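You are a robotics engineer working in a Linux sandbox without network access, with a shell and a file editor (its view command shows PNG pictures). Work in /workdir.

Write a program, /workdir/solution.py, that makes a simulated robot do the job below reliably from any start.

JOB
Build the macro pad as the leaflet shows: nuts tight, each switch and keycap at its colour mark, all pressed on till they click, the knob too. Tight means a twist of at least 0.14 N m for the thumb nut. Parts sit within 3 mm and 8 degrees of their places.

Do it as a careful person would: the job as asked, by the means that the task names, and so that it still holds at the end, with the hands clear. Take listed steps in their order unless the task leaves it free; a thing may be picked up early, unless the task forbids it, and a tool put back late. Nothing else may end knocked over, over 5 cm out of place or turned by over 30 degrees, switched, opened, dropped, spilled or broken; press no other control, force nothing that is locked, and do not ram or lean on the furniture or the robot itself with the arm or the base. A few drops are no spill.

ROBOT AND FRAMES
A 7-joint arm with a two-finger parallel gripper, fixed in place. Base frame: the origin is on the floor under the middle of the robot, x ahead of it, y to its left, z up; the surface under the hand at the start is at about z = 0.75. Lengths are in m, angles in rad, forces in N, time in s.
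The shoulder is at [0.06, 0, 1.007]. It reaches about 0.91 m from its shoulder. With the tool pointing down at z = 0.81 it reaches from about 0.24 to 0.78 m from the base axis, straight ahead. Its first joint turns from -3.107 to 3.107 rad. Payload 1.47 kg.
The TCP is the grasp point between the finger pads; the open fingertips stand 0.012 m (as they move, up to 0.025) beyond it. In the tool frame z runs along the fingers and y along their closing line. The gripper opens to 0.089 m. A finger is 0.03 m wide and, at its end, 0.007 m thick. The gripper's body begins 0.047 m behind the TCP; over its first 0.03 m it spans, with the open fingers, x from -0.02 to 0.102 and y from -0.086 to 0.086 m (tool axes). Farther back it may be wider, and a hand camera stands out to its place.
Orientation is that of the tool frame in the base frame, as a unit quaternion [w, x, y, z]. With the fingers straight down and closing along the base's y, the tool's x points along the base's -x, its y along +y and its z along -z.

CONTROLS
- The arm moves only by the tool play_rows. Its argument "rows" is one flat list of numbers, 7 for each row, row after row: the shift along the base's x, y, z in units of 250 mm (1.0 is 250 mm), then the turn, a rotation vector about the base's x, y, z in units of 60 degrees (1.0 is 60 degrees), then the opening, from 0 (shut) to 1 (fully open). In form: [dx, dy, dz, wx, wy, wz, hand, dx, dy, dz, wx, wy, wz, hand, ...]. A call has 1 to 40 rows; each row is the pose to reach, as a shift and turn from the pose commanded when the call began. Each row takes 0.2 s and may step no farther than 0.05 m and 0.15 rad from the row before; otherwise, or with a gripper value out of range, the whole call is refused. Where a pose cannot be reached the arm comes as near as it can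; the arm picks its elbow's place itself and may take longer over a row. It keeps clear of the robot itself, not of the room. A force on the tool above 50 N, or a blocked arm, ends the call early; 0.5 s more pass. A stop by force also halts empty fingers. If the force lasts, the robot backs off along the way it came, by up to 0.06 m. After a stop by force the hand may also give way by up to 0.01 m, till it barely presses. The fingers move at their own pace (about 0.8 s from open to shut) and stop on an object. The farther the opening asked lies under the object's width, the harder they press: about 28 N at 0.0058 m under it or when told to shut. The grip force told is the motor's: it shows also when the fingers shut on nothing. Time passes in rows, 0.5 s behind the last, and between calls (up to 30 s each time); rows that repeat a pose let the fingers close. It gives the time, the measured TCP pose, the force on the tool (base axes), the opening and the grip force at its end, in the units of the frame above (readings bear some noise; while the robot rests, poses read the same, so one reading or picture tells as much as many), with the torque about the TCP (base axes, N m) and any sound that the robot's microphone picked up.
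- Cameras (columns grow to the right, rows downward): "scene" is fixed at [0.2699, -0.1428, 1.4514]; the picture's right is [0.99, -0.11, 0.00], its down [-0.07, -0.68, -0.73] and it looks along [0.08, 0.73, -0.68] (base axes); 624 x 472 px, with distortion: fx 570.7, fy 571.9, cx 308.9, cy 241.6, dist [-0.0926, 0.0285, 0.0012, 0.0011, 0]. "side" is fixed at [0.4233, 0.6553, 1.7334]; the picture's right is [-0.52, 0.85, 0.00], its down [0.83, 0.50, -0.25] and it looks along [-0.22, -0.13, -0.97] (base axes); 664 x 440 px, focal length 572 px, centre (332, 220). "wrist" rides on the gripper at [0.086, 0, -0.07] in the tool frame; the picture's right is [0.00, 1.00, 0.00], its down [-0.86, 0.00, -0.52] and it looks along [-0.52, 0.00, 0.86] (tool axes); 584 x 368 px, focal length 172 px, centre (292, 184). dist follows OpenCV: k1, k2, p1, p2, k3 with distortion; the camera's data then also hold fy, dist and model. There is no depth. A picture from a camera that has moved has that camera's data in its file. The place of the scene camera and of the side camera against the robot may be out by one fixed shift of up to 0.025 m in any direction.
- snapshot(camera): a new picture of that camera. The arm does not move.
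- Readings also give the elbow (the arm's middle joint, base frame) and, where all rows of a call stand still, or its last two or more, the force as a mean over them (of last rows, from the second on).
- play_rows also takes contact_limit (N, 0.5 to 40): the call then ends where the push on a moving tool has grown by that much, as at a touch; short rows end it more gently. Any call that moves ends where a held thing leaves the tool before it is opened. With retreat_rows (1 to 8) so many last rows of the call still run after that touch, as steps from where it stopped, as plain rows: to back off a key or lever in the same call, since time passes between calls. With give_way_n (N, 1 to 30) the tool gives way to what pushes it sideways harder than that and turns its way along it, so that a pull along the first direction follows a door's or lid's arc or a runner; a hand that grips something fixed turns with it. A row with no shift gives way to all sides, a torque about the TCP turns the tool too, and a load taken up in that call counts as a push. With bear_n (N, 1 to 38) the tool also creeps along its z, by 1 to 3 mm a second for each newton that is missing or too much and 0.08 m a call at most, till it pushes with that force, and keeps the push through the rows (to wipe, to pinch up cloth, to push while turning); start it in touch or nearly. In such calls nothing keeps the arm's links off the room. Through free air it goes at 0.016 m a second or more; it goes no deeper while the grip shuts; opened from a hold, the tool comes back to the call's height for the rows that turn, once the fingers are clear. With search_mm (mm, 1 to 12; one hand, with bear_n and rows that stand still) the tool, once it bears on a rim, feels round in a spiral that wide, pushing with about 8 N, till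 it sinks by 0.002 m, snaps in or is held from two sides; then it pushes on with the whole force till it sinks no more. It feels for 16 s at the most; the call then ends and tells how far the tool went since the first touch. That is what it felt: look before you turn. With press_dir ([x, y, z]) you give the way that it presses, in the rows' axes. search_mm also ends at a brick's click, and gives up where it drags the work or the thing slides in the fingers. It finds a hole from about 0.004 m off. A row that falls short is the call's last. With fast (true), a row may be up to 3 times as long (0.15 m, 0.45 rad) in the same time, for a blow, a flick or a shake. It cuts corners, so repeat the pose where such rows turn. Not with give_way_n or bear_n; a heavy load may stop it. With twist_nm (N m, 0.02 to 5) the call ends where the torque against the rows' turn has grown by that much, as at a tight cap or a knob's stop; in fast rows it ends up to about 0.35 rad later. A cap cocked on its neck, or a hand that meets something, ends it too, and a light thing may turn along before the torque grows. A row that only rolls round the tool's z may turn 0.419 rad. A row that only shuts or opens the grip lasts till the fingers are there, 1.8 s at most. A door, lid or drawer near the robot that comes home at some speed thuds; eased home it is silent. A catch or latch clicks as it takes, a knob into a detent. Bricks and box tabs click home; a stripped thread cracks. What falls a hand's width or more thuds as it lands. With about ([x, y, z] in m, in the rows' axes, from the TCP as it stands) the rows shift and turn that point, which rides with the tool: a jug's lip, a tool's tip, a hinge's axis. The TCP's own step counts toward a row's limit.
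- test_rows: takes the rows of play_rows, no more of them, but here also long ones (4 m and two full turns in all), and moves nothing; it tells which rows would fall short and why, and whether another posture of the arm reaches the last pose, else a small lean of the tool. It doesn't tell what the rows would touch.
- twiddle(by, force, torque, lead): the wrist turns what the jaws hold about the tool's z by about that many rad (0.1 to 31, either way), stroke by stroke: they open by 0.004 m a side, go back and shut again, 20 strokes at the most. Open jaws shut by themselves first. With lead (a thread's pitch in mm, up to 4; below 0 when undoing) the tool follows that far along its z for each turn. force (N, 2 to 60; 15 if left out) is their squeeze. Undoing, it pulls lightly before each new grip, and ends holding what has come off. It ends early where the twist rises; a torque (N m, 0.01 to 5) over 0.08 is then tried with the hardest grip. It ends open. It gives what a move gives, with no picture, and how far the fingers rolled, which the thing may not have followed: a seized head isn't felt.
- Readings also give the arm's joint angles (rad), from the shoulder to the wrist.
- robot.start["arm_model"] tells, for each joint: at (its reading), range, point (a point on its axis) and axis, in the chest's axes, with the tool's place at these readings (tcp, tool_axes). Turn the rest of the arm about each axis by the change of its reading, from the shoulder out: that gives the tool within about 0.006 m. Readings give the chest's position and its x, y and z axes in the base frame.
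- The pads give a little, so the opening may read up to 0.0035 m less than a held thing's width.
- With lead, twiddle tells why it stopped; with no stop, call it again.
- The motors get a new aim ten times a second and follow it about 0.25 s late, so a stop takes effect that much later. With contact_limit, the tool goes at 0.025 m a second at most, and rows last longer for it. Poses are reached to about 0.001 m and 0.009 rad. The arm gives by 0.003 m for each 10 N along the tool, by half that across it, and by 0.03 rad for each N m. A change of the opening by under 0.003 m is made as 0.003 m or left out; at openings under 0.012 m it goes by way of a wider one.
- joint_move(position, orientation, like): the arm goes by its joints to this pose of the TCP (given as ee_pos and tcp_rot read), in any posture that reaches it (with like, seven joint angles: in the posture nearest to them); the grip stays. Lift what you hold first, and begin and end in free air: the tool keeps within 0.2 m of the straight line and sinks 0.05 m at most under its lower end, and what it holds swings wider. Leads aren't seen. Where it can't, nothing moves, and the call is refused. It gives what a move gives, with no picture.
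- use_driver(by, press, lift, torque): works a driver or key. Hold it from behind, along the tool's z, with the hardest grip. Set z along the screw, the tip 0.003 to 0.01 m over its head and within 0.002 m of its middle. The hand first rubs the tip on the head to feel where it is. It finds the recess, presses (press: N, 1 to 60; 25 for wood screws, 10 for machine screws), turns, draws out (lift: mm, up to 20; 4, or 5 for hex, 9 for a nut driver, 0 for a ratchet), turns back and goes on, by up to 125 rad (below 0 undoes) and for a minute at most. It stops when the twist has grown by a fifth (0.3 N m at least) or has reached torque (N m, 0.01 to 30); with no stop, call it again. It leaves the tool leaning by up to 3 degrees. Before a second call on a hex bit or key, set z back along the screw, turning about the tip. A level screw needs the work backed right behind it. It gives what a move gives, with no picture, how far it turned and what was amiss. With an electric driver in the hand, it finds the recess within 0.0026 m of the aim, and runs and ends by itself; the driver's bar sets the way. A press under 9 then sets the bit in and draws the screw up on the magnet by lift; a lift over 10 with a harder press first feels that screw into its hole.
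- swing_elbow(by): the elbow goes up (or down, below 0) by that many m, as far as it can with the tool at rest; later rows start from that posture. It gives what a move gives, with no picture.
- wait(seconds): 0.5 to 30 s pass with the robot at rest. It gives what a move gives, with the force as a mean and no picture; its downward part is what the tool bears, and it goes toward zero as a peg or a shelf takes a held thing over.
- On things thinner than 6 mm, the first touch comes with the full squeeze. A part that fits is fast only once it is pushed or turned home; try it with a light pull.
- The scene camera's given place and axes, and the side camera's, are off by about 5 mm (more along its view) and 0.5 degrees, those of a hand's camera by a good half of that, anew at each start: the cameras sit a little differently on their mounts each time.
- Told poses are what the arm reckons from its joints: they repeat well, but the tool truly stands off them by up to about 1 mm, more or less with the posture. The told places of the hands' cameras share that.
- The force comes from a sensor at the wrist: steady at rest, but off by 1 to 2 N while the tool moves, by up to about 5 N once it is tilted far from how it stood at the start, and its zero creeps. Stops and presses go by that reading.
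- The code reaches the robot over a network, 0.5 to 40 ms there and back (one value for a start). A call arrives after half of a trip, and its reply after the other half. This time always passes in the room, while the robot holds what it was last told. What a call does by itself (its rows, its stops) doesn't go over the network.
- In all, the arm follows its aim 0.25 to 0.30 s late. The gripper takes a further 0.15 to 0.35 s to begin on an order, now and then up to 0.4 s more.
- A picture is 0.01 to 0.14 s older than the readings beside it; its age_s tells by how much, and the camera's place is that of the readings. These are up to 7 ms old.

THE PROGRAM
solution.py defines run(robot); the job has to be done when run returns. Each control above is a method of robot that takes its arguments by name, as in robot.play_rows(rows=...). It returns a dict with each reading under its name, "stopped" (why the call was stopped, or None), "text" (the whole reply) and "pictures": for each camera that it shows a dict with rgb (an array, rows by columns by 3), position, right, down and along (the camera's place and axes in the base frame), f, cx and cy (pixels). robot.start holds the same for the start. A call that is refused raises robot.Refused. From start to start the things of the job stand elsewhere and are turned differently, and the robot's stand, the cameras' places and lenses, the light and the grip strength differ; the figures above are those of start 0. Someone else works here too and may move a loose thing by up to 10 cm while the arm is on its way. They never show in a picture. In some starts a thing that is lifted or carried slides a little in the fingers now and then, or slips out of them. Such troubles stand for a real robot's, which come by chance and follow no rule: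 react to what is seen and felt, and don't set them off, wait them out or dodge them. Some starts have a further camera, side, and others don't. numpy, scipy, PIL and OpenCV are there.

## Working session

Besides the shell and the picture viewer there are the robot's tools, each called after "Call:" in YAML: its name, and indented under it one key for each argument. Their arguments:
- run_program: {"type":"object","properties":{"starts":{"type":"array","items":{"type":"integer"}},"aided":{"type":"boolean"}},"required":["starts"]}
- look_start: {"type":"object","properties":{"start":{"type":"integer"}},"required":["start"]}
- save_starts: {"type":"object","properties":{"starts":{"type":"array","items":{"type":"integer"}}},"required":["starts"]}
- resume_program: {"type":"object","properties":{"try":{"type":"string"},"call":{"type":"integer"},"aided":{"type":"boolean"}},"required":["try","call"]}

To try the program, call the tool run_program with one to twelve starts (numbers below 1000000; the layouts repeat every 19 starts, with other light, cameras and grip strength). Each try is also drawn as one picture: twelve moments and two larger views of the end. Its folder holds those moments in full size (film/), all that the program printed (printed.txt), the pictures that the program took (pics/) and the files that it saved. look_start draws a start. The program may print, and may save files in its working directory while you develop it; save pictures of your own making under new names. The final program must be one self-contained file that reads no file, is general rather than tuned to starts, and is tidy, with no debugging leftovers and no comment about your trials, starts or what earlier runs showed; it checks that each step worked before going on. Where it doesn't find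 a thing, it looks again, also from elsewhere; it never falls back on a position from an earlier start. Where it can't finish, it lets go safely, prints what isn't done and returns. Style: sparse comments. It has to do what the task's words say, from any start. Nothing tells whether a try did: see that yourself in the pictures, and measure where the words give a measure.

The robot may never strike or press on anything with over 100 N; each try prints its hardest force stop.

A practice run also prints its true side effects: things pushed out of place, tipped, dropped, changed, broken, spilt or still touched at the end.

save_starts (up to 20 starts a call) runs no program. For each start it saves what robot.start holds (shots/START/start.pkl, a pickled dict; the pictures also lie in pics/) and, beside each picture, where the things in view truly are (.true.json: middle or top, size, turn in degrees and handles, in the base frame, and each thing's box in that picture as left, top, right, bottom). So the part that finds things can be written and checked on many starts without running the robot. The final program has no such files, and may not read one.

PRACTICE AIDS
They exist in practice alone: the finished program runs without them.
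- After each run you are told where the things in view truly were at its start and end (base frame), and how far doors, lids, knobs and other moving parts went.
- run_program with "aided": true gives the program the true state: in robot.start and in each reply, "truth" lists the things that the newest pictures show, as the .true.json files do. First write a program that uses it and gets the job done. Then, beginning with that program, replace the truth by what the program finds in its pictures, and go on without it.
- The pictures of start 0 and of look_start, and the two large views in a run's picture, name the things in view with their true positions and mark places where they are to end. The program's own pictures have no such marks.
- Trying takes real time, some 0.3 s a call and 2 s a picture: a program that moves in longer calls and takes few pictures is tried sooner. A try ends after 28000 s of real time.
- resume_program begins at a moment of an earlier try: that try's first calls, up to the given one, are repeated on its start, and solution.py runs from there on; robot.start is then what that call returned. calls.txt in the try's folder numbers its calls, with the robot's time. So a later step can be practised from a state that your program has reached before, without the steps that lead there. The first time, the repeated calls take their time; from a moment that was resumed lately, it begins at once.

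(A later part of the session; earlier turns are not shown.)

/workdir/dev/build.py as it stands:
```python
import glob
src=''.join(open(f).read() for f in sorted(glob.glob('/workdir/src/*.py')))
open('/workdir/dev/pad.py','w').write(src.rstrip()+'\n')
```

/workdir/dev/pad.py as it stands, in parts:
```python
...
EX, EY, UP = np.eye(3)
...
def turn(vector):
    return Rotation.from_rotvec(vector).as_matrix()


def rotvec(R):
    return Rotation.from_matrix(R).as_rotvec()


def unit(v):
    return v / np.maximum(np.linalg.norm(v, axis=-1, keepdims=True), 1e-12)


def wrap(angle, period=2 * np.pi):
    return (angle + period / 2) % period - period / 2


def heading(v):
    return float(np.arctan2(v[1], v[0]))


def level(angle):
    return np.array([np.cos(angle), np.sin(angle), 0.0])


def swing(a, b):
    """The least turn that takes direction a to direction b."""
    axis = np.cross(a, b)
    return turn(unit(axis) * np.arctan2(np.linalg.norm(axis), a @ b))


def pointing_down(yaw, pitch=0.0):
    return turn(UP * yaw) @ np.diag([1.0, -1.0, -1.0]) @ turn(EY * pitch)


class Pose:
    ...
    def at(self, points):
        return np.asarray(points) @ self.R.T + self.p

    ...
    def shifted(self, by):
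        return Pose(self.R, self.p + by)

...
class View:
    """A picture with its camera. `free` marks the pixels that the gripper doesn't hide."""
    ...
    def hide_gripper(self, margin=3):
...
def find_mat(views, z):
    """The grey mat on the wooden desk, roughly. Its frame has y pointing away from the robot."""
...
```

View /workdir/v/m.png

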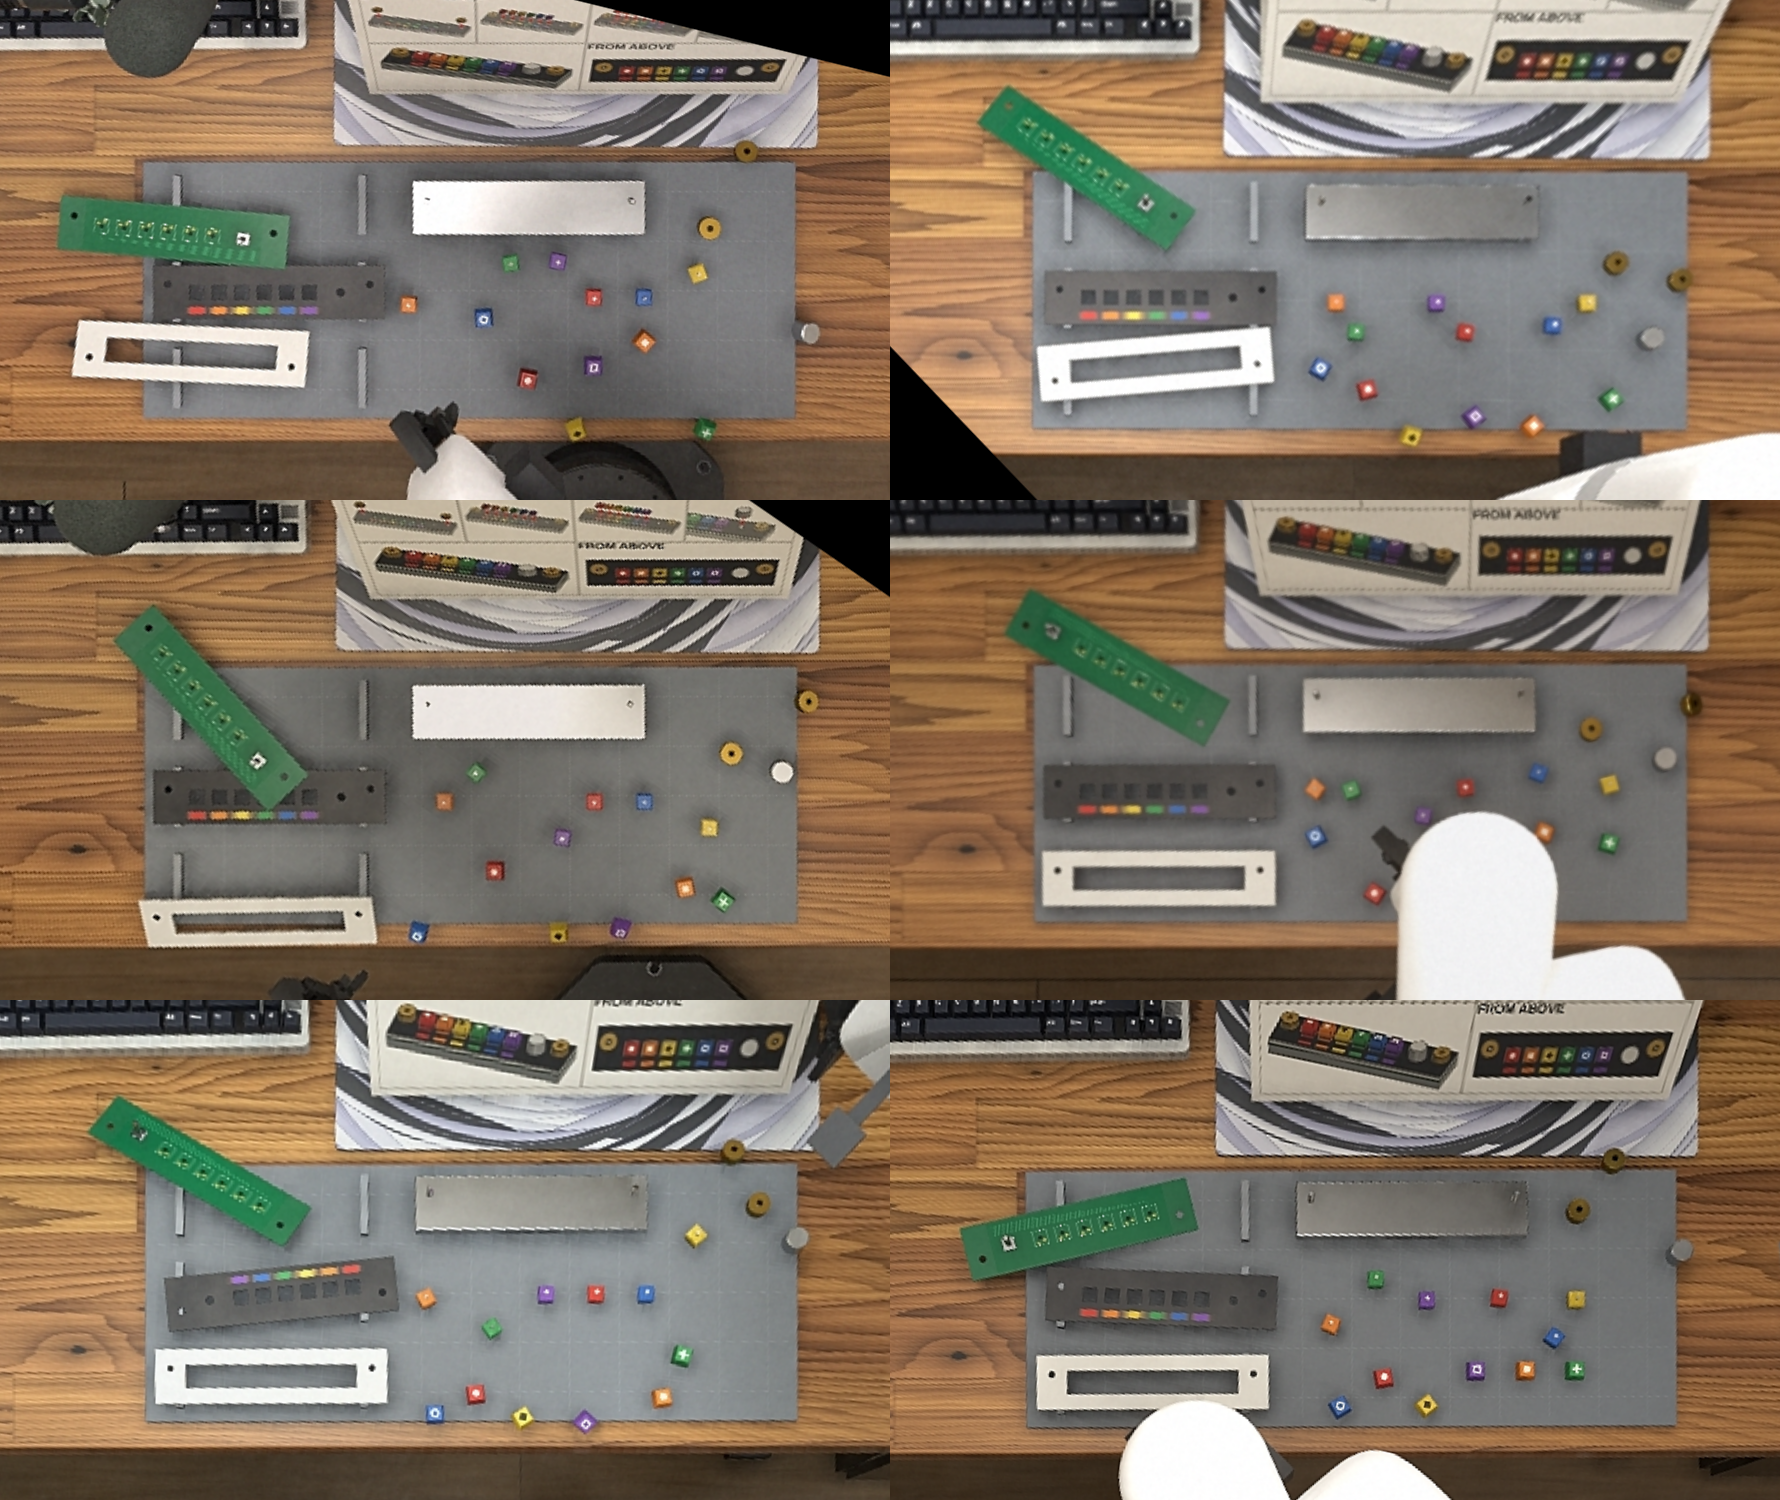

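```bash
cd /workdir; cat > src/f_arm.py <<'EOF'
# ---------------------------------------------------------------- arm

SHOULDER = np.array([0.06, 0.0, 1.007])
ARM_LENGTH, WRIST_DROP, WRIST_OFFSET = 0.6488, 0.247, 0.0756
FULL_OPEN = 0.089
MAX_ROLL = np.radians(155)


def azimuth(p):
    return heading(p - SHOULDER)


def tool_yaw(R):
    return heading(swing(R[:, 2], -UP) @ R[:, 0])


def wrist_roll(pose):
    return wrap(tool_yaw(pose.R) - azimuth(pose.p))


def spare_reach(pose):
    z = pose.R[:, 2]
    to_wrist = pose.p - WRIST_DROP * z - SHOULDER
    sideways = np.linalg.norm(to_wrist - z * (to_wrist @ z))
    return ARM_LENGTH - float(np.hypot(to_wrist @ z, sideways - WRIST_OFFSET))


def reachable(pose, spare=0.008):
    return spare_reach(pose) > spare and abs(wrist_roll(pose)) < MAX_ROLL


def within_reach(pose, spare=0.012):
    """The pose, drawn toward the robot as far as the reach demands."""
    while spare_reach(pose) < spare:
        pose = pose.shifted(-0.003 * level(azimuth(pose.p)))
    return pose


def between(a, b, step, turn_step=0.13):
    """Poses from a to b; the wrist rolls the way that keeps it off its stop."""
    roll = wrist_roll(b) - wrist_roll(a) + wrap(azimuth(b.p) - azimuth(a.p))
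    lean = np.arccos(np.clip(a.R[:, 2] @ b.R[:, 2], -1, 1))
    n = int(max(1, np.ceil(np.linalg.norm(b.p - a.p) / step), np.ceil((abs(roll) + lean) / turn_step)))
    poses = []
    for t in np.arange(1, n + 1) / n:
        z = unit((1 - t) * a.R[:, 2] + t * b.R[:, 2])
        poses.append(Pose(swing(-UP, z) @ pointing_down(tool_yaw(a.R) + t * roll), (1 - t) * a.p + t * b.p))
    return poses


class Arm:
    """Moves to absolute poses. `aim` is the commanded pose, `pose` the measured one."""

    def __init__(self, robot):
        self.robot = robot
        self.read(robot.start)
        self.aim, self.grip = self.pose, self.opening

    def read(self, reply):
        w, x, y, z = reply["tcp_rot"]
        self.pose = Pose(Rotation.from_quat([x, y, z, w]).as_matrix(), reply["ee_pos"])
        self.opening, self.squeeze = reply["opening"], reply["gripper_force"]
        self.force, self.torque = np.array(reply["contact_force"]), np.array(reply["torque"])
        self.joints = np.array(reply["joint angles"])
        self.stopped, self.text = reply["stopped"], reply["text"]

    def call(self, control, **arguments):
        self.read(getattr(self.robot, control)(**arguments))
        self.aim = self.pose

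    def play(self, poses, grip=None, **options):
        """Runs the poses as rows. False if the call was stopped."""
        self.grip = self.grip if grip is None else grip
        hand = float(np.clip(self.grip / FULL_OPEN, 0, 1))
        while poses:
            turns = [rotvec(pose.R @ self.aim.R.T) for pose in poses[:40]]
            n = next((i for i, w in enumerate(turns) if i and np.linalg.norm(w) > 2.7), len(turns))
            rows = [[*(pose.p - self.aim.p) / 0.25, *w / (np.pi / 3), hand] for pose, w in zip(poses[:n], turns)]
            self.read(self.robot.play_rows(rows=[float(v) for row in rows for v in row], **options))
            if self.stopped:
                nearest = min([self.aim] + poses[:n], key=lambda pose: self.distance(pose))
                way = unit(poses[n - 1].p - self.aim.p)
                self.aim = nearest.shifted(way * (way @ (self.pose.p - nearest.p)))
                if self.distance(self.aim) > 0.003:
                    self.aim = self.pose
                return False
            self.aim, poses = poses[n - 1], poses[n:]
        if "bear_n" in options or "give_way_n" in options or self.distance(self.aim) > 0.006:
            self.aim = self.pose
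        return True

    def distance(self, pose):
        return np.linalg.norm(pose.p - self.pose.p) + 0.1 * np.linalg.norm(rotvec(pose.R @ self.pose.R.T))

    def move(self, *targets, step=0.04, grip=None, rest=0, **options):
        poses = [self.aim]
        for target in targets:
            poses += between(poses[-1], target, step)
        return self.play(poses[1:] + poses[-1:] * rest, grip, **options)

    def fly(self, *targets, step=0.04, grip=None, rest=1):
        """A move through free air, after which the aim is drawn toward the reading."""
        done = self.move(*targets, step=step, grip=grip, rest=rest)
        slip = rotvec(self.pose.R @ self.aim.R.T)
        self.aim = Pose(turn(0.3 * slip) @ self.aim.R, self.aim.p + 0.3 * (self.pose.p - self.aim.p))
        return done

    def set_grip(self, width):
        self.play([self.aim], width)

    def unwind(self, pose):
        """Goes to the pose in the plain elbow-up posture."""
        like = [azimuth(pose.p), 0.3, 0.0, 1.8, 0.0, 1.1, -wrist_roll(pose)]
        x, y, z, w = Rotation.from_matrix(pose.R).as_quat()
        try:
            self.call("joint_move", position=pose.p.tolist(), orientation=[float(v) for v in (w, x, y, z)], like=[float(v) for v in like])
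        except self.robot.Refused:
            pass
        self.fly(pose)


EOF
python3 dev/build.py
cat > dev/rec.py <<'EOF'
import pickle,sys,time,numpy as np
class Rec:
    """dev wrapper: records every call"""
    def __init__(s,robot,verbose=False):
        s.r=robot; s.start=robot.start; s.Refused=robot.Refused; s.log=[('start',{},robot.start)]; s.n=0; s.verbose=verbose; s.last=robot.start
    def __getattr__(s,name):
        def f(**kw):
            s.n+=1
            r=getattr(s.r,name)(**kw)
            if name=='snapshot': r['state']={k:v for k,v in s.last.items() if k not in('pictures','truth')}
            elif 'ee_pos' in r: s.last=r
            s.log.append((name,{k:v for k,v in kw.items() if k!='rows'},r))
            if name!='snapshot' and 'ee_pos' in r:
                std=('time','ee_pos','tcp_rot','contact_force','torque','opening','gripper_force','joint','elbow','chest')
                extra=[l for l in r['text'].split('\n') if not l.startswith(std)]
                if s.verbose or extra:
                    print(f"  #{s.n} t{r['time']} {name}",{k:v for k,v in kw.items() if k not in('rows','position','orientation','like')},r['ee_pos'],'F',r['contact_force'],'T',r['torque'][2],'o',r['opening'],r['gripper_force'],' | '.join(e[:150] for e in extra),flush=True)
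            elif name!='snapshot': print('  #',s.n,name,r['text'])
            return r
        return f
    def save(s): pickle.dump(s.log,open('rec.pkl','wb'))
EOF
cat > solution.py <<'EOF'
import sys; sys.path.insert(0,'/workdir/dev')
from pad import *
from rec import Rec
def run(robot):
    sys.stdout=open('out.txt','w')
    robot=Rec(robot); arm=Arm(robot)
    V=[View(p,arm.opening) for c,p in robot.start['pictures'].items() if c!='side']; 
    for v in V:
        if v.f[0]<200: v.hide_gripper()
    mat,sc=find_mat(V,0.756)
    def spot(x,side,z=0.89): return within_reach(Pose(pointing_down(mat.yaw+(np.pi if side<0 else 0)),mat.at([x-side*0.086,-0.02,z-0.756])))
    arm.unwind(spot(0.1,-1,1.0)); print(arm.joints)
    for side,xs in((-1,(0.2,0.06,-0.08,-0.22,-0.36)),(1,(-0.2,-0.06,0.08,0.22,0.36))):
        for x in xs:
            arm.fly(spot(x,side)); robot.snapshot(camera='wrist'); print(arm.joints,spare_reach(arm.pose))
    p=within_reach(Pose(pointing_down(mat.yaw+np.pi),mat.at([0.12,-0.03,0.07])))
    arm.fly(Pose(p.R,p.p+[0,0,0.06]),p); robot.snapshot(camera='wrist')
    arm.set_grip(0.04); arm.fly(p); robot.snapshot(camera='wrist')
    robot.save()
EOF
```

```text
(no output)
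```

Call:
run_program:
  starts: [5]
  aided: true

```text
start 5: the program ran to its end; ended at 37 s after 29 calls; force stops 0; side effects: none; picture: runs/006_start5/film.png
truly, at the start (base frame, m): circuit board middle [0.328, 0.604, 0.775], turned -63.0 degrees; spacer frame middle [0.258, 0.514, 0.766], turned 134.0 degrees; switch plate middle [0.286, 0.569, 0.765], turned -45.0 degrees; thumb nut middle [0.649, 0.327, 0.761], turned -45.0 degrees; thumb nut middle [0.696, 0.303, 0.761], turned -157.0 degrees; red key switch middle [0.513, 0.336, 0.764], turned -45.0 degrees; orange key switch middle [0.405, 0.415, 0.764], turned -36.0 degrees; yellow key switch middle [0.568, 0.226, 0.764], turned 116.0 degrees; green key switch middle [0.442, 0.407, 0.764], turned -45.0 degrees; blue key switch middle [0.548, 0.301, 0.764], turned -45.0 degrees; purple key switch middle [0.518, 0.384, 0.764], turned -58.0 degrees; red keycap middle [0.364, 0.298, 0.759], turned -145.0 degrees; orange keycap middle [0.438, 0.225, 0.759], turned -60.0 degrees; yellow keycap middle [0.428, 0.322, 0.761], turned -45.0 degrees; green keycap middle [0.481, 0.208, 0.761], turned -12.0 degrees; blue keycap middle [0.331, 0.336, 0.76], turned -159.0 degrees
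truly, at the end (base frame, m): circuit board middle [0.328, 0.604, 0.775], turned -63.0 degrees; spacer frame middle [0.258, 0.514, 0.766], turned 134.0 degrees; switch plate middle [0.286, 0.569, 0.765], turned -45.0 degrees; thumb nut middle [0.649, 0.327, 0.761], turned -45.0 degrees; thumb nut middle [0.696, 0.303, 0.761], turned -157.0 degrees; red key switch middle [0.513, 0.336, 0.764], turned -45.0 degrees; orange key switch middle [0.405, 0.415, 0.764], turned -36.0 degrees; yellow key switch middle [0.568, 0.226, 0.764], turned 116.0 degrees; green key switch middle [0.442, 0.407, 0.764], turned -45.0 degrees; blue key switch middle [0.548, 0.301, 0.764], turned -45.0 degrees; purple key switch middle [0.518, 0.384, 0.764], turned -58.0 degrees; red keycap middle [0.364, 0.298, 0.759], turned -145.0 degrees; orange keycap middle [0.438, 0.225, 0.759], turned -60.0 degrees; yellow keycap middle [0.428, 0.322, 0.761], turned -45.0 degrees; green keycap middle [0.481, 0.208, 0.761], turned -12.0 degrees; blue keycap middle [0.331, 0.336, 0.76], turned -159.0 degrees
```

```bash
cd /workdir; cat runs/006_start5/out.txt
```

```text
[ 0.475  0.274  0.047  1.604 -0.016  1.262 -1.829]
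[ 0.344  0.476  0.009  1.628 -0.01   1.037 -2.004] 0.11718326138668511
[ 0.51   0.335  0.087  1.838 -0.042  0.97  -1.745] 0.1585977527460416
[ 0.677  0.305  0.183  1.887 -0.068  0.951 -1.468] 0.16954598559116407
[ 0.862  0.394  0.264  1.766 -0.122  0.993 -1.183] 0.1448456838701705
[ 1.08   0.599  0.307  1.463 -0.192  1.112 -0.934] 0.08884500763361203
[ 1.522  0.616 -0.267  1.426  0.169  1.119  2.016] 0.08292420789783428
[ 1.389  0.41  -0.319  1.751  0.15   1.     1.801] 0.14140869625802766
[ 1.21   0.325 -0.382  1.881  0.148  0.96   1.548] 0.16876392943169333
[ 1.038  0.368 -0.485  1.838  0.197  0.986  1.257] 0.16002948148613028
[ 0.778  0.513 -0.501  1.641  0.269  1.059  0.986] 0.12078786650623696
  #27 t36.4 play_rows {} [0.4911, 0.3143, 0.826] F [0.3, -0.3, 0.3] T 0.01 o 0.0401 0.0 mean force: [0.47, -0.05, 0.41]
```

```bash
cd /workdir; python3 - <<'EOF'
s=open('solution.py').read()
s=s.replace("    robot.save()","""    arm.set_grip(0.089)
    for x in (0.25,0.15,0.04):
        arm.fly(within_reach(Pose(pointing_down(mat.yaw+np.pi),mat.at([x,0.075,0.065])))); robot.snapshot(camera='wrist')
    robot.save()""")
open('solution.py','w').write(s)
EOF
```

```text
(no output)
```

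Call:
run_program:
  starts: [0,1,2,3,4,8,9,10,12,13,15,18]

```text
start 0: the program ran to its end; ended at 40 s after 36 calls; force stops 0; side effects: none; picture: runs/007_start0/film.png
truly, at the start (base frame, m): circuit board middle [0.084, 0.786, 0.774], turned -50.0 degrees; spacer frame middle [0.01, 0.687, 0.763], turned 132.0 degrees; switch plate middle [0.109, 0.675, 0.765], turned -45.0 degrees; thumb nut middle [0.467, 0.409, 0.761], turned 160.0 degrees; thumb nut middle [0.547, 0.437, 0.76], turned 124.0 degrees; red key switch middle [0.336, 0.442, 0.764], turned -45.0 degrees; orange key switch middle [0.2, 0.568, 0.764], turned 44.0 degrees; yellow key switch middle [0.426, 0.386, 0.764], turned 155.0 degrees; green key switch middle [0.301, 0.525, 0.764], turned 54.0 degrees; blue key switch middle [0.371, 0.407, 0.764], turned -45.0 degrees; purple key switch middle [0.336, 0.493, 0.764], turned 35.0 degrees; red keycap middle [0.23, 0.43, 0.761], turned -146.0 degrees; orange keycap middle [0.34, 0.374, 0.761], turned -175.0 degrees; yellow keycap middle [0.228, 0.359, 0.759], turned 158.0 degrees; green keycap middle [0.321, 0.267, 0.759], turned -67.0 degrees; blue keycap middle [0.242, 0.504, 0.761], turned -131.0 degrees
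truly, at the end (base frame, m): circuit board middle [0.084, 0.786, 0.774], turned -50.0 degrees; spacer frame middle [0.01, 0.687, 0.763], turned 132.0 degrees; switch plate middle [0.109, 0.675, 0.765], turned -45.0 degrees; thumb nut middle [0.467, 0.409, 0.761], turned 160.0 degrees; thumb nut middle [0.547, 0.437, 0.76], turned 124.0 degrees; red key switch middle [0.336, 0.442, 0.764], turned -45.0 degrees; orange key switch middle [0.2, 0.568, 0.764], turned 44.0 degrees; yellow key switch middle [0.426, 0.386, 0.764], turned 155.0 degrees; green key switch middle [0.301, 0.525, 0.764], turned 54.0 degrees; blue key switch middle [0.371, 0.407, 0.764], turned -45.0 degrees; purple key switch middle [0.336, 0.493, 0.764], turned 35.0 degrees; red keycap middle [0.23, 0.43, 0.761], turned -146.0 degrees; orange keycap middle [0.34, 0.374, 0.761], turned -175.0 degrees; yellow keycap middle [0.228, 0.359, 0.759], turned 158.0 degrees; green keycap middle [0.321, 0.267, 0.759], turned -67.0 degrees; blue keycap middle [0.242, 0.504, 0.761], turned -131.0 degrees

start 1: the program ran to its end; ended at 41 s after 36 calls; force stops 0; side effects: none; picture: runs/007_start1/film.png
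truly, at the start (base frame, m): circuit board middle [0.253, 0.667, 0.773], turned 143.0 degrees; spacer frame middle [0.225, 0.579, 0.766], turned -45.0 degrees; switch plate middle [0.21, 0.674, 0.764], turned 134.0 degrees; thumb nut middle [0.649, 0.398, 0.761], turned -45.0 degrees; thumb nut middle [0.66, 0.31, 0.761], turned -51.0 degrees; red key switch middle [0.525, 0.418, 0.764], turned -123.0 degrees; orange key switch middle [0.374, 0.561, 0.764], turned 92.0 degrees; yellow key switch middle [0.583, 0.336, 0.764], turned -45.0 degrees; green key switch middle [0.425, 0.477, 0.764], turned 47.0 degrees; blue key switch middle [0.548, 0.325, 0.764], turned 151.0 degrees; purple key switch middle [0.477, 0.442, 0.764], turned -45.0 degrees; red keycap middle [0.385, 0.455, 0.761], turned -152.0 degrees; orange keycap middle [0.474, 0.287, 0.761], turned 3.0 degrees; yellow keycap middle [0.438, 0.407, 0.761], turned 30.0 degrees; green keycap middle [0.534, 0.287, 0.761], turned -45.0 degrees; blue keycap middle [0.334, 0.434, 0.761], turned -17.0 degrees
truly, at the end (base frame, m): circuit board middle [0.253, 0.667, 0.773], turned 143.0 degrees; spacer frame middle [0.225, 0.579, 0.766], turned -45.0 degrees; switch plate middle [0.21, 0.674, 0.764], turned 134.0 degrees; thumb nut middle [0.649, 0.398, 0.761], turned -45.0 degrees; thumb nut middle [0.66, 0.31, 0.761], turned -51.0 degrees; red key switch middle [0.525, 0.418, 0.764], turned -123.0 degrees; orange key switch middle [0.374, 0.561, 0.764], turned 92.0 degrees; yellow key switch middle [0.583, 0.336, 0.764], turned -45.0 degrees; green key switch middle [0.425, 0.477, 0.764], turned 47.0 degrees; blue key switch middle [0.548, 0.325, 0.764], turned 151.0 degrees; purple key switch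 middle [0.477, 0.442, 0.764], turned -45.0 degrees; red keycap middle [0.385, 0.455, 0.761], turned -152.0 degrees; orange keycap middle [0.474, 0.287, 0.761], turned 3.0 degrees; yellow keycap middle [0.438, 0.407, 0.761], turned 30.0 degrees; green keycap middle [0.534, 0.287, 0.761], turned -45.0 degrees; blue keycap middle [0.334, 0.434, 0.761], turned -17.0 degrees

start 2: the program ran to its end; ended at 42 s after 36 calls; force stops 0; side effects: none; picture: runs/007_start2/film.png
truly, at the start (base frame, m): circuit board middle [0.185, 0.764, 0.77], turned 7.0 degrees; spacer frame middle [0.13, 0.563, 0.763], turned -45.0 degrees; switch plate middle [0.145, 0.64, 0.765], turned -45.0 degrees; thumb nut middle [0.527, 0.449, 0.76], turned 148.0 degrees; thumb nut middle [0.484, 0.325, 0.761], turned -116.0 degrees; red key switch middle [0.371, 0.407, 0.764], turned -45.0 degrees; orange key switch middle [0.265, 0.466, 0.764], turned 137.0 degrees; yellow key switch middle [0.442, 0.336, 0.764], turned -45.0 degrees; green key switch middle [0.3, 0.477, 0.764], turned -45.0 degrees; blue key switch middle [0.406, 0.371, 0.764], turned -45.0 degrees; purple key switch middle [0.322, 0.421, 0.764], turned 83.0 degrees; red keycap middle [0.247, 0.384, 0.761], turned -64.0 degrees; orange keycap middle [0.299, 0.299, 0.761], turned 161.0 degrees; yellow keycap middle [0.286, 0.393, 0.761], turned -45.0 degrees; green keycap middle [0.377, 0.311, 0.761], turned 172.0 degrees; blue keycap middle [0.151, 0.437, 0.759], turned 174.0 degrees
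truly, at the end (base frame, m): circuit board middle [0.185, 0.764, 0.77], turned 7.0 degrees; spacer frame middle [0.13, 0.563, 0.763], turned -45.0 degrees; switch plate middle [0.145, 0.64, 0.765], turned -45.0 degrees; thumb nut middle [0.527, 0.449, 0.76], turned 148.0 degrees; thumb nut middle [0.484, 0.325, 0.761], turned -116.0 degrees; red key switch middle [0.295, 0.354, 0.764], turned -43.0 degrees; orange key switch middle [0.265, 0.466, 0.764], turned 137.0 degrees; yellow key switch middle [0.442, 0.336, 0.764], turned -45.0 degrees; green key switch middle [0.3, 0.477, 0.764], turned -45.0 degrees; blue key switch middle [0.406, 0.371, 0.764], turned -45.0 degrees; purple key switch middle [0.322, 0.421, 0.764], turned 83.0 degrees; red keycap middle [0.247, 0.384, 0.761], turned -64.0 degrees; orange keycap middle [0.299, 0.299, 0.761], turned 161.0 degrees; yellow keycap middle [0.286, 0.393, 0.761], turned -45.0 degrees; green keycap middle [0.377, 0.311, 0.761], turned 172.0 degrees; blue keycap middle [0.151, 0.437, 0.759], turned 174.0 degrees

start 3: the program ran to its end; ended at 39 s after 36 calls; force stops 0; side effects: none; picture: runs/007_start3/film.png
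truly, at the start (base frame, m): circuit board middle [0.027, 0.651, 0.775], turned -66.0 degrees; spacer frame middle [0.013, 0.508, 0.766], turned -45.0 degrees; switch plate middle [0.074, 0.569, 0.765], turned -45.0 degrees; thumb nut middle [0.455, 0.282, 0.761], turned -144.0 degrees; thumb nut middle [0.501, 0.272, 0.761], turned -132.0 degrees; red key switch middle [0.294, 0.354, 0.764], turned -12.0 degrees; orange key switch middle [0.21, 0.448, 0.764], turned 80.0 degrees; yellow key switch middle [0.392, 0.304, 0.764], turned 142.0 degrees; green key switch middle [0.23, 0.407, 0.764], turned -45.0 degrees; blue key switch middle [0.318, 0.325, 0.764], turned 80.0 degrees; purple key switch middle [0.229, 0.351, 0.764], turned -29.0 degrees; red keycap middle [0.18, 0.357, 0.761], turned -45.0 degrees; orange keycap middle [0.286, 0.251, 0.761], turned -45.0 degrees; yellow keycap middle [0.161, 0.292, 0.76], turned -136.0 degrees; green keycap middle [0.299, 0.168, 0.761], turned -44.0 degrees; blue keycap middle [0.097, 0.348, 0.759], turned -94.0 degrees
truly, at the end (base frame, m): circuit board middle [0.027, 0.651, 0.775], turned -66.0 degrees; spacer frame middle [0.013, 0.508, 0.766], turned -45.0 degrees; switch plate middle [0.074, 0.569, 0.765], turned -45.0 degrees; thumb nut middle [0.455, 0.282, 0.761], turned -144.0 degrees; thumb nut middle [0.501, 0.272, 0.761], turned -132.0 degrees; red key switch middle [0.294, 0.354, 0.764], turned -12.0 degrees; orange key switch middle [0.21, 0.448, 0.764], turned 80.0 degrees; yellow key switch middle [0.392, 0.304, 0.764], turned 142.0 degrees; green key switch middle [0.23, 0.407, 0.764], turned -45.0 degrees; blue key switch middle [0.318, 0.325, 0.764], turned 80.0 degrees; purple key switch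 middle [0.229, 0.351, 0.764], turned -29.0 degrees; red keycap middle [0.18, 0.357, 0.761], turned -45.0 degrees; orange keycap middle [0.286, 0.251, 0.761], turned -45.0 degrees; yellow keycap middle [0.161, 0.292, 0.76], turned -136.0 degrees; green keycap middle [0.299, 0.168, 0.761], turned -44.0 degrees; blue keycap middle [0.097, 0.348, 0.759], turned -94.0 degrees

start 4: the program ran to its end; ended at 40 s after 36 calls; force stops 0; side effects: none; picture: runs/007_start4/film.png
truly, at the start (base frame, m): circuit board middle [0.255, 0.619, 0.773], turned 131.0 degrees; spacer frame middle [0.235, 0.455, 0.764], turned 135.0 degrees; switch plate middle [0.215, 0.569, 0.765], turned -45.0 degrees; thumb nut middle [0.564, 0.328, 0.761], turned 115.0 degrees; thumb nut middle [0.635, 0.346, 0.76], turned -157.0 degrees; red key switch middle [0.442, 0.336, 0.764], turned -45.0 degrees; orange key switch middle [0.351, 0.481, 0.764], turned 32.0 degrees; yellow key switch middle [0.513, 0.265, 0.764], turned -45.0 degrees; green key switch middle [0.385, 0.403, 0.764], turned 44.0 degrees; blue key switch middle [0.512, 0.31, 0.764], turned 132.0 degrees; purple key switch middle [0.438, 0.398, 0.764], turned -114.0 degrees; red keycap middle [0.345, 0.385, 0.761], turned -66.0 degrees; orange keycap middle [0.428, 0.251, 0.761], turned -45.0 degrees; yellow keycap middle [0.329, 0.265, 0.76], turned -86.0 degrees; green keycap middle [0.451, 0.205, 0.761], turned -148.0 degrees; blue keycap middle [0.279, 0.343, 0.761], turned 139.0 degrees
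truly, at the end (base frame, m): circuit board middle [0.255, 0.619, 0.773], turned 131.0 degrees; spacer frame middle [0.235, 0.455, 0.764], turned 135.0 degrees; switch plate middle [0.215, 0.569, 0.765], turned -45.0 degrees; thumb nut middle [0.564, 0.328, 0.761], turned 115.0 degrees; thumb nut middle [0.635, 0.346, 0.76], turned -157.0 degrees; red key switch middle [0.442, 0.336, 0.764], turned -45.0 degrees; orange key switch middle [0.351, 0.481, 0.764], turned 32.0 degrees; yellow key switch middle [0.513, 0.265, 0.764], turned -45.0 degrees; green key switch middle [0.385, 0.403, 0.764], turned 44.0 degrees; blue key switch middle [0.512, 0.31, 0.764], turned 132.0 degrees; purple key switch middle [0.438, 0.398, 0.764], turned -114.0 degrees; red keycap middle [0.345, 0.385, 0.761], turned -66.0 degrees; orange keycap middle [0.428, 0.251, 0.761], turned -45.0 degrees; yellow keycap middle [0.329, 0.265, 0.76], turned -86.0 degrees; green keycap middle [0.451, 0.205, 0.761], turned -148.0 degrees; blue keycap middle [0.279, 0.343, 0.761], turned 139.0 degrees

start 8: the program ran to its end; ended at 40 s after 36 calls; force stops 0; side effects: none; picture: runs/007_start8/film.png
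truly, at the start (base frame, m): circuit board middle [0.739, 0.474, 0.769], turned -124.0 degrees; spacer frame middle [0.538, 0.405, 0.766], turned 95.0 degrees; switch plate middle [0.605, 0.4, 0.765], turned -90.0 degrees; thumb nut middle [0.641, -0.055, 0.761], turned -94.0 degrees; thumb nut middle [0.624, -0.119, 0.761], turned 159.0 degrees; red key switch middle [0.571, 0.096, 0.764], turned -10.0 degrees; orange key switch middle [0.6, 0.225, 0.764], turned -90.0 degrees; yellow key switch middle [0.6, -0.025, 0.764], turned -90.0 degrees; green key switch middle [0.571, 0.205, 0.764], turned 176.0 degrees; blue key switch middle [0.578, 0.009, 0.764], turned -4.0 degrees; purple key switch middle [0.6, 0.125, 0.764], turned -90.0 degrees; red keycap middle [0.514, 0.193, 0.761], turned 15.0 degrees; orange keycap middle [0.478, 0.028, 0.761], turned -47.0 degrees; yellow keycap middle [0.468, 0.148, 0.759], turned -105.0 degrees; green keycap middle [0.505, -0.051, 0.761], turned 37.0 degrees; blue keycap middle [0.535, 0.24, 0.761], turned 152.0 degrees
truly, at the end (base frame, m): circuit board middle [0.739, 0.474, 0.769], turned -124.0 degrees; spacer frame middle [0.538, 0.405, 0.766], turned 95.0 degrees; switch plate middle [0.605, 0.4, 0.765], turned -90.0 degrees; thumb nut middle [0.641, -0.055, 0.761], turned -94.0 degrees; thumb nut middle [0.624, -0.119, 0.761], turned 159.0 degrees; red key switch middle [0.571, 0.096, 0.764], turned -10.0 degrees; orange key switch middle [0.6, 0.225, 0.764], turned -90.0 degrees; yellow key switch middle [0.6, -0.025, 0.764], turned -90.0 degrees; green key switch middle [0.571, 0.205, 0.764], turned 176.0 degrees; blue key switch middle [0.578, 0.009, 0.764], turned -4.0 degrees; purple key switch middle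 [0.6, 0.125, 0.764], turned -90.0 degrees; red keycap middle [0.514, 0.193, 0.761], turned 15.0 degrees; orange keycap middle [0.478, 0.028, 0.761], turned -47.0 degrees; yellow keycap middle [0.468, 0.148, 0.759], turned -105.0 degrees; green keycap middle [0.505, -0.051, 0.761], turned 37.0 degrees; blue keycap middle [0.535, 0.24, 0.761], turned 152.0 degrees

start 9: the program ran to its end; ended at 40 s after 36 calls; force stops 0; side effects: none; picture: runs/007_start9/film.png
truly, at the start (base frame, m): circuit board middle [0.167, 0.816, 0.774], turned -92.0 degrees; spacer frame middle [0.048, 0.63, 0.763], turned -44.0 degrees; switch plate middle [0.145, 0.711, 0.765], turned -45.0 degrees; thumb nut middle [0.502, 0.415, 0.761], turned 24.0 degrees; thumb nut middle [0.592, 0.398, 0.759], turned 116.0 degrees; red key switch middle [0.371, 0.477, 0.764], turned -45.0 degrees; orange key switch middle [0.265, 0.583, 0.764], turned -45.0 degrees; yellow key switch middle [0.434, 0.378, 0.764], turned -137.0 degrees; green key switch middle [0.308, 0.581, 0.764], turned -2.0 degrees; blue key switch middle [0.406, 0.442, 0.764], turned -45.0 degrees; purple key switch middle [0.323, 0.475, 0.764], turned -143.0 degrees; red keycap middle [0.251, 0.499, 0.761], turned -45.0 degrees; orange keycap middle [0.374, 0.352, 0.761], turned -34.0 degrees; yellow keycap middle [0.251, 0.409, 0.759], turned 48.0 degrees; green keycap middle [0.392, 0.316, 0.761], turned 5.0 degrees; blue keycap middle [0.151, 0.509, 0.759], turned 120.0 degrees
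truly, at the end (base frame, m): circuit board middle [0.167, 0.816, 0.774], turned -92.0 degrees; spacer frame middle [0.048, 0.63, 0.763], turned -44.0 degrees; switch plate middle [0.145, 0.711, 0.765], turned -45.0 degrees; thumb nut middle [0.502, 0.415, 0.761], turned 24.0 degrees; thumb nut middle [0.592, 0.398, 0.759], turned 116.0 degrees; red key switch middle [0.371, 0.477, 0.764], turned -45.0 degrees; orange key switch middle [0.265, 0.583, 0.764], turned -45.0 degrees; yellow key switch middle [0.434, 0.378, 0.764], turned -137.0 degrees; green key switch middle [0.308, 0.581, 0.764], turned -2.0 degrees; blue key switch middle [0.406, 0.442, 0.764], turned -45.0 degrees; purple key switch middle [0.323, 0.475, 0.764], turned -143.0 degrees; red keycap middle [0.251, 0.499, 0.761], turned -45.0 degrees; orange keycap middle [0.374, 0.352, 0.761], turned -34.0 degrees; yellow keycap middle [0.251, 0.409, 0.759], turned 48.0 degrees; green keycap middle [0.392, 0.316, 0.761], turned 5.0 degrees; blue keycap middle [0.151, 0.509, 0.759], turned 120.0 degrees

start 10: the program ran to its end; ended at 39 s after 36 calls; force stops 0; side effects: none; picture: runs/007_start10/film.png
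truly, at the start (base frame, m): circuit board middle [0.269, 0.708, 0.771], turned 37.0 degrees; spacer frame middle [0.277, 0.446, 0.764], turned 118.0 degrees; switch plate middle [0.251, 0.605, 0.765], turned -45.0 degrees; thumb nut middle [0.583, 0.329, 0.761], turned 114.0 degrees; thumb nut middle [0.672, 0.29, 0.761], turned 52.0 degrees; red key switch middle [0.465, 0.338, 0.764], turned 58.0 degrees; orange key switch middle [0.39, 0.491, 0.764], turned 172.0 degrees; yellow key switch middle [0.535, 0.278, 0.764], turned -165.0 degrees; green key switch middle [0.407, 0.442, 0.764], turned -45.0 degrees; blue key switch middle [0.513, 0.336, 0.764], turned -45.0 degrees; purple key switch middle [0.441, 0.363, 0.764], turned -65.0 degrees; red keycap middle [0.357, 0.392, 0.761], turned -45.0 degrees; orange keycap middle [0.424, 0.236, 0.759], turned -13.0 degrees; yellow keycap middle [0.392, 0.357, 0.761], turned -45.0 degrees; green keycap middle [0.492, 0.231, 0.761], turned -77.0 degrees; blue keycap middle [0.285, 0.432, 0.761], turned 14.0 degrees
truly, at the end (base frame, m): circuit board middle [0.269, 0.708, 0.771], turned 37.0 degrees; spacer frame middle [0.277, 0.446, 0.764], turned 118.0 degrees; switch plate middle [0.251, 0.605, 0.765], turned -45.0 degrees; thumb nut middle [0.583, 0.329, 0.761], turned 114.0 degrees; thumb nut middle [0.672, 0.29, 0.761], turned 52.0 degrees; red key switch middle [0.465, 0.338, 0.764], turned 58.0 degrees; orange key switch middle [0.39, 0.491, 0.764], turned 172.0 degrees; yellow key switch middle [0.535, 0.278, 0.764], turned -165.0 degrees; green key switch middle [0.407, 0.442, 0.764], turned -45.0 degrees; blue key switch middle [0.513, 0.336, 0.764], turned -45.0 degrees; purple key switch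 middle [0.441, 0.363, 0.764], turned -65.0 degrees; red keycap middle [0.357, 0.392, 0.761], turned -45.0 degrees; orange keycap middle [0.424, 0.236, 0.759], turned -13.0 degrees; yellow keycap middle [0.392, 0.357, 0.761], turned -45.0 degrees; green keycap middle [0.492, 0.231, 0.761], turned -77.0 degrees; blue keycap middle [0.285, 0.432, 0.761], turned 14.0 degrees

start 12: the program ran to its end; ended at 40 s after 36 calls; force stops 0; side effects: none; picture: runs/007_start12/film.png
truly, at the start (base frame, m): circuit board middle [0.269, 0.615, 0.773], turned -45.0 degrees; spacer frame middle [0.15, 0.52, 0.766], turned 142.0 degrees; switch plate middle [0.215, 0.569, 0.765], turned -45.0 degrees; thumb nut middle [0.583, 0.299, 0.761], turned 148.0 degrees; thumb nut middle [0.677, 0.298, 0.76], turned 150.0 degrees; red key switch middle [0.428, 0.32, 0.764], turned -132.0 degrees; orange key switch middle [0.336, 0.442, 0.764], turned -45.0 degrees; yellow key switch middle [0.513, 0.265, 0.764], turned -45.0 degrees; green key switch middle [0.373, 0.456, 0.764], turned 52.0 degrees; blue key switch middle [0.501, 0.298, 0.764], turned 65.0 degrees; purple key switch middle [0.372, 0.375, 0.764], turned 125.0 degrees; red keycap middle [0.322, 0.357, 0.761], turned -45.0 degrees; orange keycap middle [0.438, 0.241, 0.761], turned 100.0 degrees; yellow keycap middle [0.302, 0.302, 0.761], turned 3.0 degrees; green keycap middle [0.481, 0.218, 0.761], turned -139.0 degrees; blue keycap middle [0.243, 0.396, 0.761], turned 168.0 degrees
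truly, at the end (base frame, m): circuit board middle [0.269, 0.615, 0.773], turned -45.0 degrees; spacer frame middle [0.15, 0.52, 0.766], turned 142.0 degrees; switch plate middle [0.215, 0.569, 0.765], turned -45.0 degrees; thumb nut middle [0.583, 0.299, 0.761], turned 148.0 degrees; thumb nut middle [0.677, 0.298, 0.76], turned 150.0 degrees; red key switch middle [0.428, 0.32, 0.764], turned -132.0 degrees; orange key switch middle [0.336, 0.442, 0.764], turned -45.0 degrees; yellow key switch middle [0.513, 0.265, 0.764], turned -45.0 degrees; green key switch middle [0.373, 0.456, 0.764], turned 52.0 degrees; blue key switch middle [0.501, 0.298, 0.764], turned 65.0 degrees; purple key switch middle [0.372, 0.375, 0.764], turned 125.0 degrees; red keycap middle [0.322, 0.357, 0.761], turned -45.0 degrees; orange keycap middle [0.438, 0.241, 0.761], turned 100.0 degrees; yellow keycap middle [0.302, 0.302, 0.761], turned 3.0 degrees; green keycap middle [0.481, 0.218, 0.761], turned -139.0 degrees; blue keycap middle [0.243, 0.396, 0.761], turned 168.0 degrees

start 13: the program ran to its end; ended at 40 s after 36 calls; force stops 0; side effects: none; picture: runs/007_start13/film.png
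truly, at the start (base frame, m): circuit board middle [0.238, 0.797, 0.765], turned 106.0 degrees; spacer frame middle [0.119, 0.614, 0.766], turned -45.0 degrees; switch plate middle [0.18, 0.675, 0.765], turned -45.0 degrees; thumb nut middle [0.529, 0.414, 0.761], turned -113.0 degrees; thumb nut middle [0.619, 0.36, 0.761], turned 6.0 degrees; red key switch middle [0.399, 0.461, 0.764], turned 141.0 degrees; orange key switch middle [0.292, 0.567, 0.764], turned -171.0 degrees; yellow key switch middle [0.503, 0.362, 0.764], turned -119.0 degrees; green key switch middle [0.317, 0.54, 0.764], turned 66.0 degrees; blue key switch middle [0.461, 0.42, 0.764], turned 112.0 degrees; purple key switch middle [0.349, 0.471, 0.764], turned 126.0 degrees; red keycap middle [0.26, 0.451, 0.761], turned -78.0 degrees; orange keycap middle [0.423, 0.374, 0.761], turned -66.0 degrees; yellow keycap middle [0.305, 0.412, 0.761], turned -150.0 degrees; green keycap middle [0.462, 0.321, 0.761], turned -61.0 degrees; blue keycap middle [0.259, 0.533, 0.761], turned -16.0 degrees
truly, at the end (base frame, m): circuit board middle [0.238, 0.797, 0.765], turned 106.0 degrees; spacer frame middle [0.119, 0.614, 0.766], turned -45.0 degrees; switch plate middle [0.18, 0.675, 0.765], turned -45.0 degrees; thumb nut middle [0.529, 0.414, 0.761], turned -113.0 degrees; thumb nut middle [0.619, 0.36, 0.761], turned 6.0 degrees; red key switch middle [0.399, 0.461, 0.764], turned 141.0 degrees; orange key switch middle [0.292, 0.567, 0.764], turned -171.0 degrees; yellow key switch middle [0.503, 0.362, 0.764], turned -119.0 degrees; green key switch middle [0.317, 0.54, 0.764], turned 66.0 degrees; blue key switch middle [0.461, 0.42, 0.764], turned 112.0 degrees; purple key switch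 middle [0.349, 0.471, 0.764], turned 126.0 degrees; red keycap middle [0.26, 0.451, 0.761], turned -78.0 degrees; orange keycap middle [0.423, 0.374, 0.761], turned -66.0 degrees; yellow keycap middle [0.305, 0.412, 0.761], turned -150.0 degrees; green keycap middle [0.462, 0.321, 0.761], turned -61.0 degrees; blue keycap middle [0.259, 0.533, 0.761], turned -16.0 degrees

start 15: the program ran to its end; ended at 40 s after 36 calls; force stops 0; side effects: none; picture: runs/007_start15/film.png
truly, at the start (base frame, m): circuit board middle [0.194, 0.522, 0.775], turned 137.0 degrees; spacer frame middle [0.119, 0.472, 0.766], turned -45.0 degrees; switch plate middle [0.18, 0.534, 0.765], turned -45.0 degrees; thumb nut middle [0.543, 0.292, 0.761], turned -45.0 degrees; thumb nut middle [0.629, 0.259, 0.761], turned 45.0 degrees; red key switch middle [0.376, 0.289, 0.764], turned 104.0 degrees; orange key switch middle [0.302, 0.43, 0.764], turned 140.0 degrees; yellow key switch middle [0.505, 0.201, 0.764], turned -80.0 degrees; green key switch middle [0.318, 0.355, 0.764], turned 170.0 degrees; blue key switch middle [0.426, 0.23, 0.764], turned 41.0 degrees; purple key switch middle [0.407, 0.352, 0.764], turned 176.0 degrees; red keycap middle [0.286, 0.322, 0.761], turned -45.0 degrees; orange keycap middle [0.388, 0.162, 0.761], turned 92.0 degrees; yellow keycap middle [0.275, 0.268, 0.761], turned -20.0 degrees; green keycap middle [0.411, 0.122, 0.761], turned 130.0 degrees; blue keycap middle [0.234, 0.308, 0.761], turned 72.0 degrees
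truly, at the end (base frame, m): circuit board middle [0.194, 0.522, 0.775], turned 137.0 degrees; spacer frame middle [0.119, 0.472, 0.766], turned -45.0 degrees; switch plate middle [0.18, 0.534, 0.765], turned -45.0 degrees; thumb nut middle [0.543, 0.292, 0.761], turned -45.0 degrees; thumb nut middle [0.629, 0.259, 0.761], turned 45.0 degrees; red key switch middle [0.376, 0.289, 0.764], turned 104.0 degrees; orange key switch middle [0.302, 0.43, 0.764], turned 140.0 degrees; yellow key switch middle [0.505, 0.201, 0.764], turned -80.0 degrees; green key switch middle [0.318, 0.355, 0.764], turned 170.0 degrees; blue key switch middle [0.426, 0.23, 0.764], turned 41.0 degrees; purple key switch middle [0.407, 0.352, 0.764], turned 176.0 degrees; red keycap middle [0.286, 0.322, 0.761], turned -45.0 degrees; orange keycap middle [0.388, 0.162, 0.761], turned 92.0 degrees; yellow keycap middle [0.275, 0.268, 0.761], turned -20.0 degrees; green keycap middle [0.411, 0.122, 0.761], turned 130.0 degrees; blue keycap middle [0.234, 0.308, 0.761], turned 72.0 degrees

start 18: the program ran to its end; ended at 41 s after 36 calls; force stops 0; side effects: none; picture: runs/007_start18/film.png
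truly, at the start (base frame, m): circuit board middle [0.212, 0.81, 0.773], turned 149.0 degrees; spacer frame middle [0.154, 0.649, 0.766], turned -45.0 degrees; switch plate middle [0.22, 0.703, 0.765], turned -47.0 degrees; thumb nut middle [0.578, 0.468, 0.761], turned -45.0 degrees; thumb nut middle [0.64, 0.479, 0.761], turned 50.0 degrees; red key switch middle [0.459, 0.463, 0.764], turned -52.0 degrees; orange key switch middle [0.322, 0.564, 0.764], turned 20.0 degrees; yellow key switch middle [0.512, 0.407, 0.764], turned -45.0 degrees; green key switch middle [0.385, 0.564, 0.764], turned 135.0 degrees; blue key switch middle [0.47, 0.395, 0.764], turned -83.0 degrees; purple key switch middle [0.406, 0.513, 0.764], turned -45.0 degrees; red keycap middle [0.322, 0.489, 0.761], turned -125.0 degrees; orange keycap middle [0.428, 0.393, 0.761], turned -45.0 degrees; yellow keycap middle [0.332, 0.439, 0.761], turned 173.0 degrees; green keycap middle [0.463, 0.357, 0.761], turned -45.0 degrees; blue keycap middle [0.27, 0.499, 0.761], turned 75.0 degrees
truly, at the end (base frame, m): circuit board middle [0.212, 0.81, 0.773], turned 149.0 degrees; spacer frame middle [0.154, 0.649, 0.766], turned -45.0 degrees; switch plate middle [0.22, 0.703, 0.765], turned -47.0 degrees; thumb nut middle [0.578, 0.468, 0.761], turned -45.0 degrees; thumb nut middle [0.64, 0.479, 0.761], turned 50.0 degrees; red key switch middle [0.459, 0.463, 0.764], turned -52.0 degrees; orange key switch middle [0.322, 0.564, 0.764], turned 20.0 degrees; yellow key switch middle [0.512, 0.407, 0.764], turned -45.0 degrees; green key switch middle [0.385, 0.564, 0.764], turned 135.0 degrees; blue key switch middle [0.47, 0.395, 0.764], turned -83.0 degrees; purple key switch middle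 [0.406, 0.513, 0.764], turned -45.0 degrees; red keycap middle [0.322, 0.489, 0.761], turned -125.0 degrees; orange keycap middle [0.428, 0.393, 0.761], turned -45.0 degrees; yellow keycap middle [0.332, 0.439, 0.761], turned 173.0 degrees; green keycap middle [0.463, 0.357, 0.761], turned -45.0 degrees; blue keycap middle [0.27, 0.499, 0.761], turned 75.0 degrees
```

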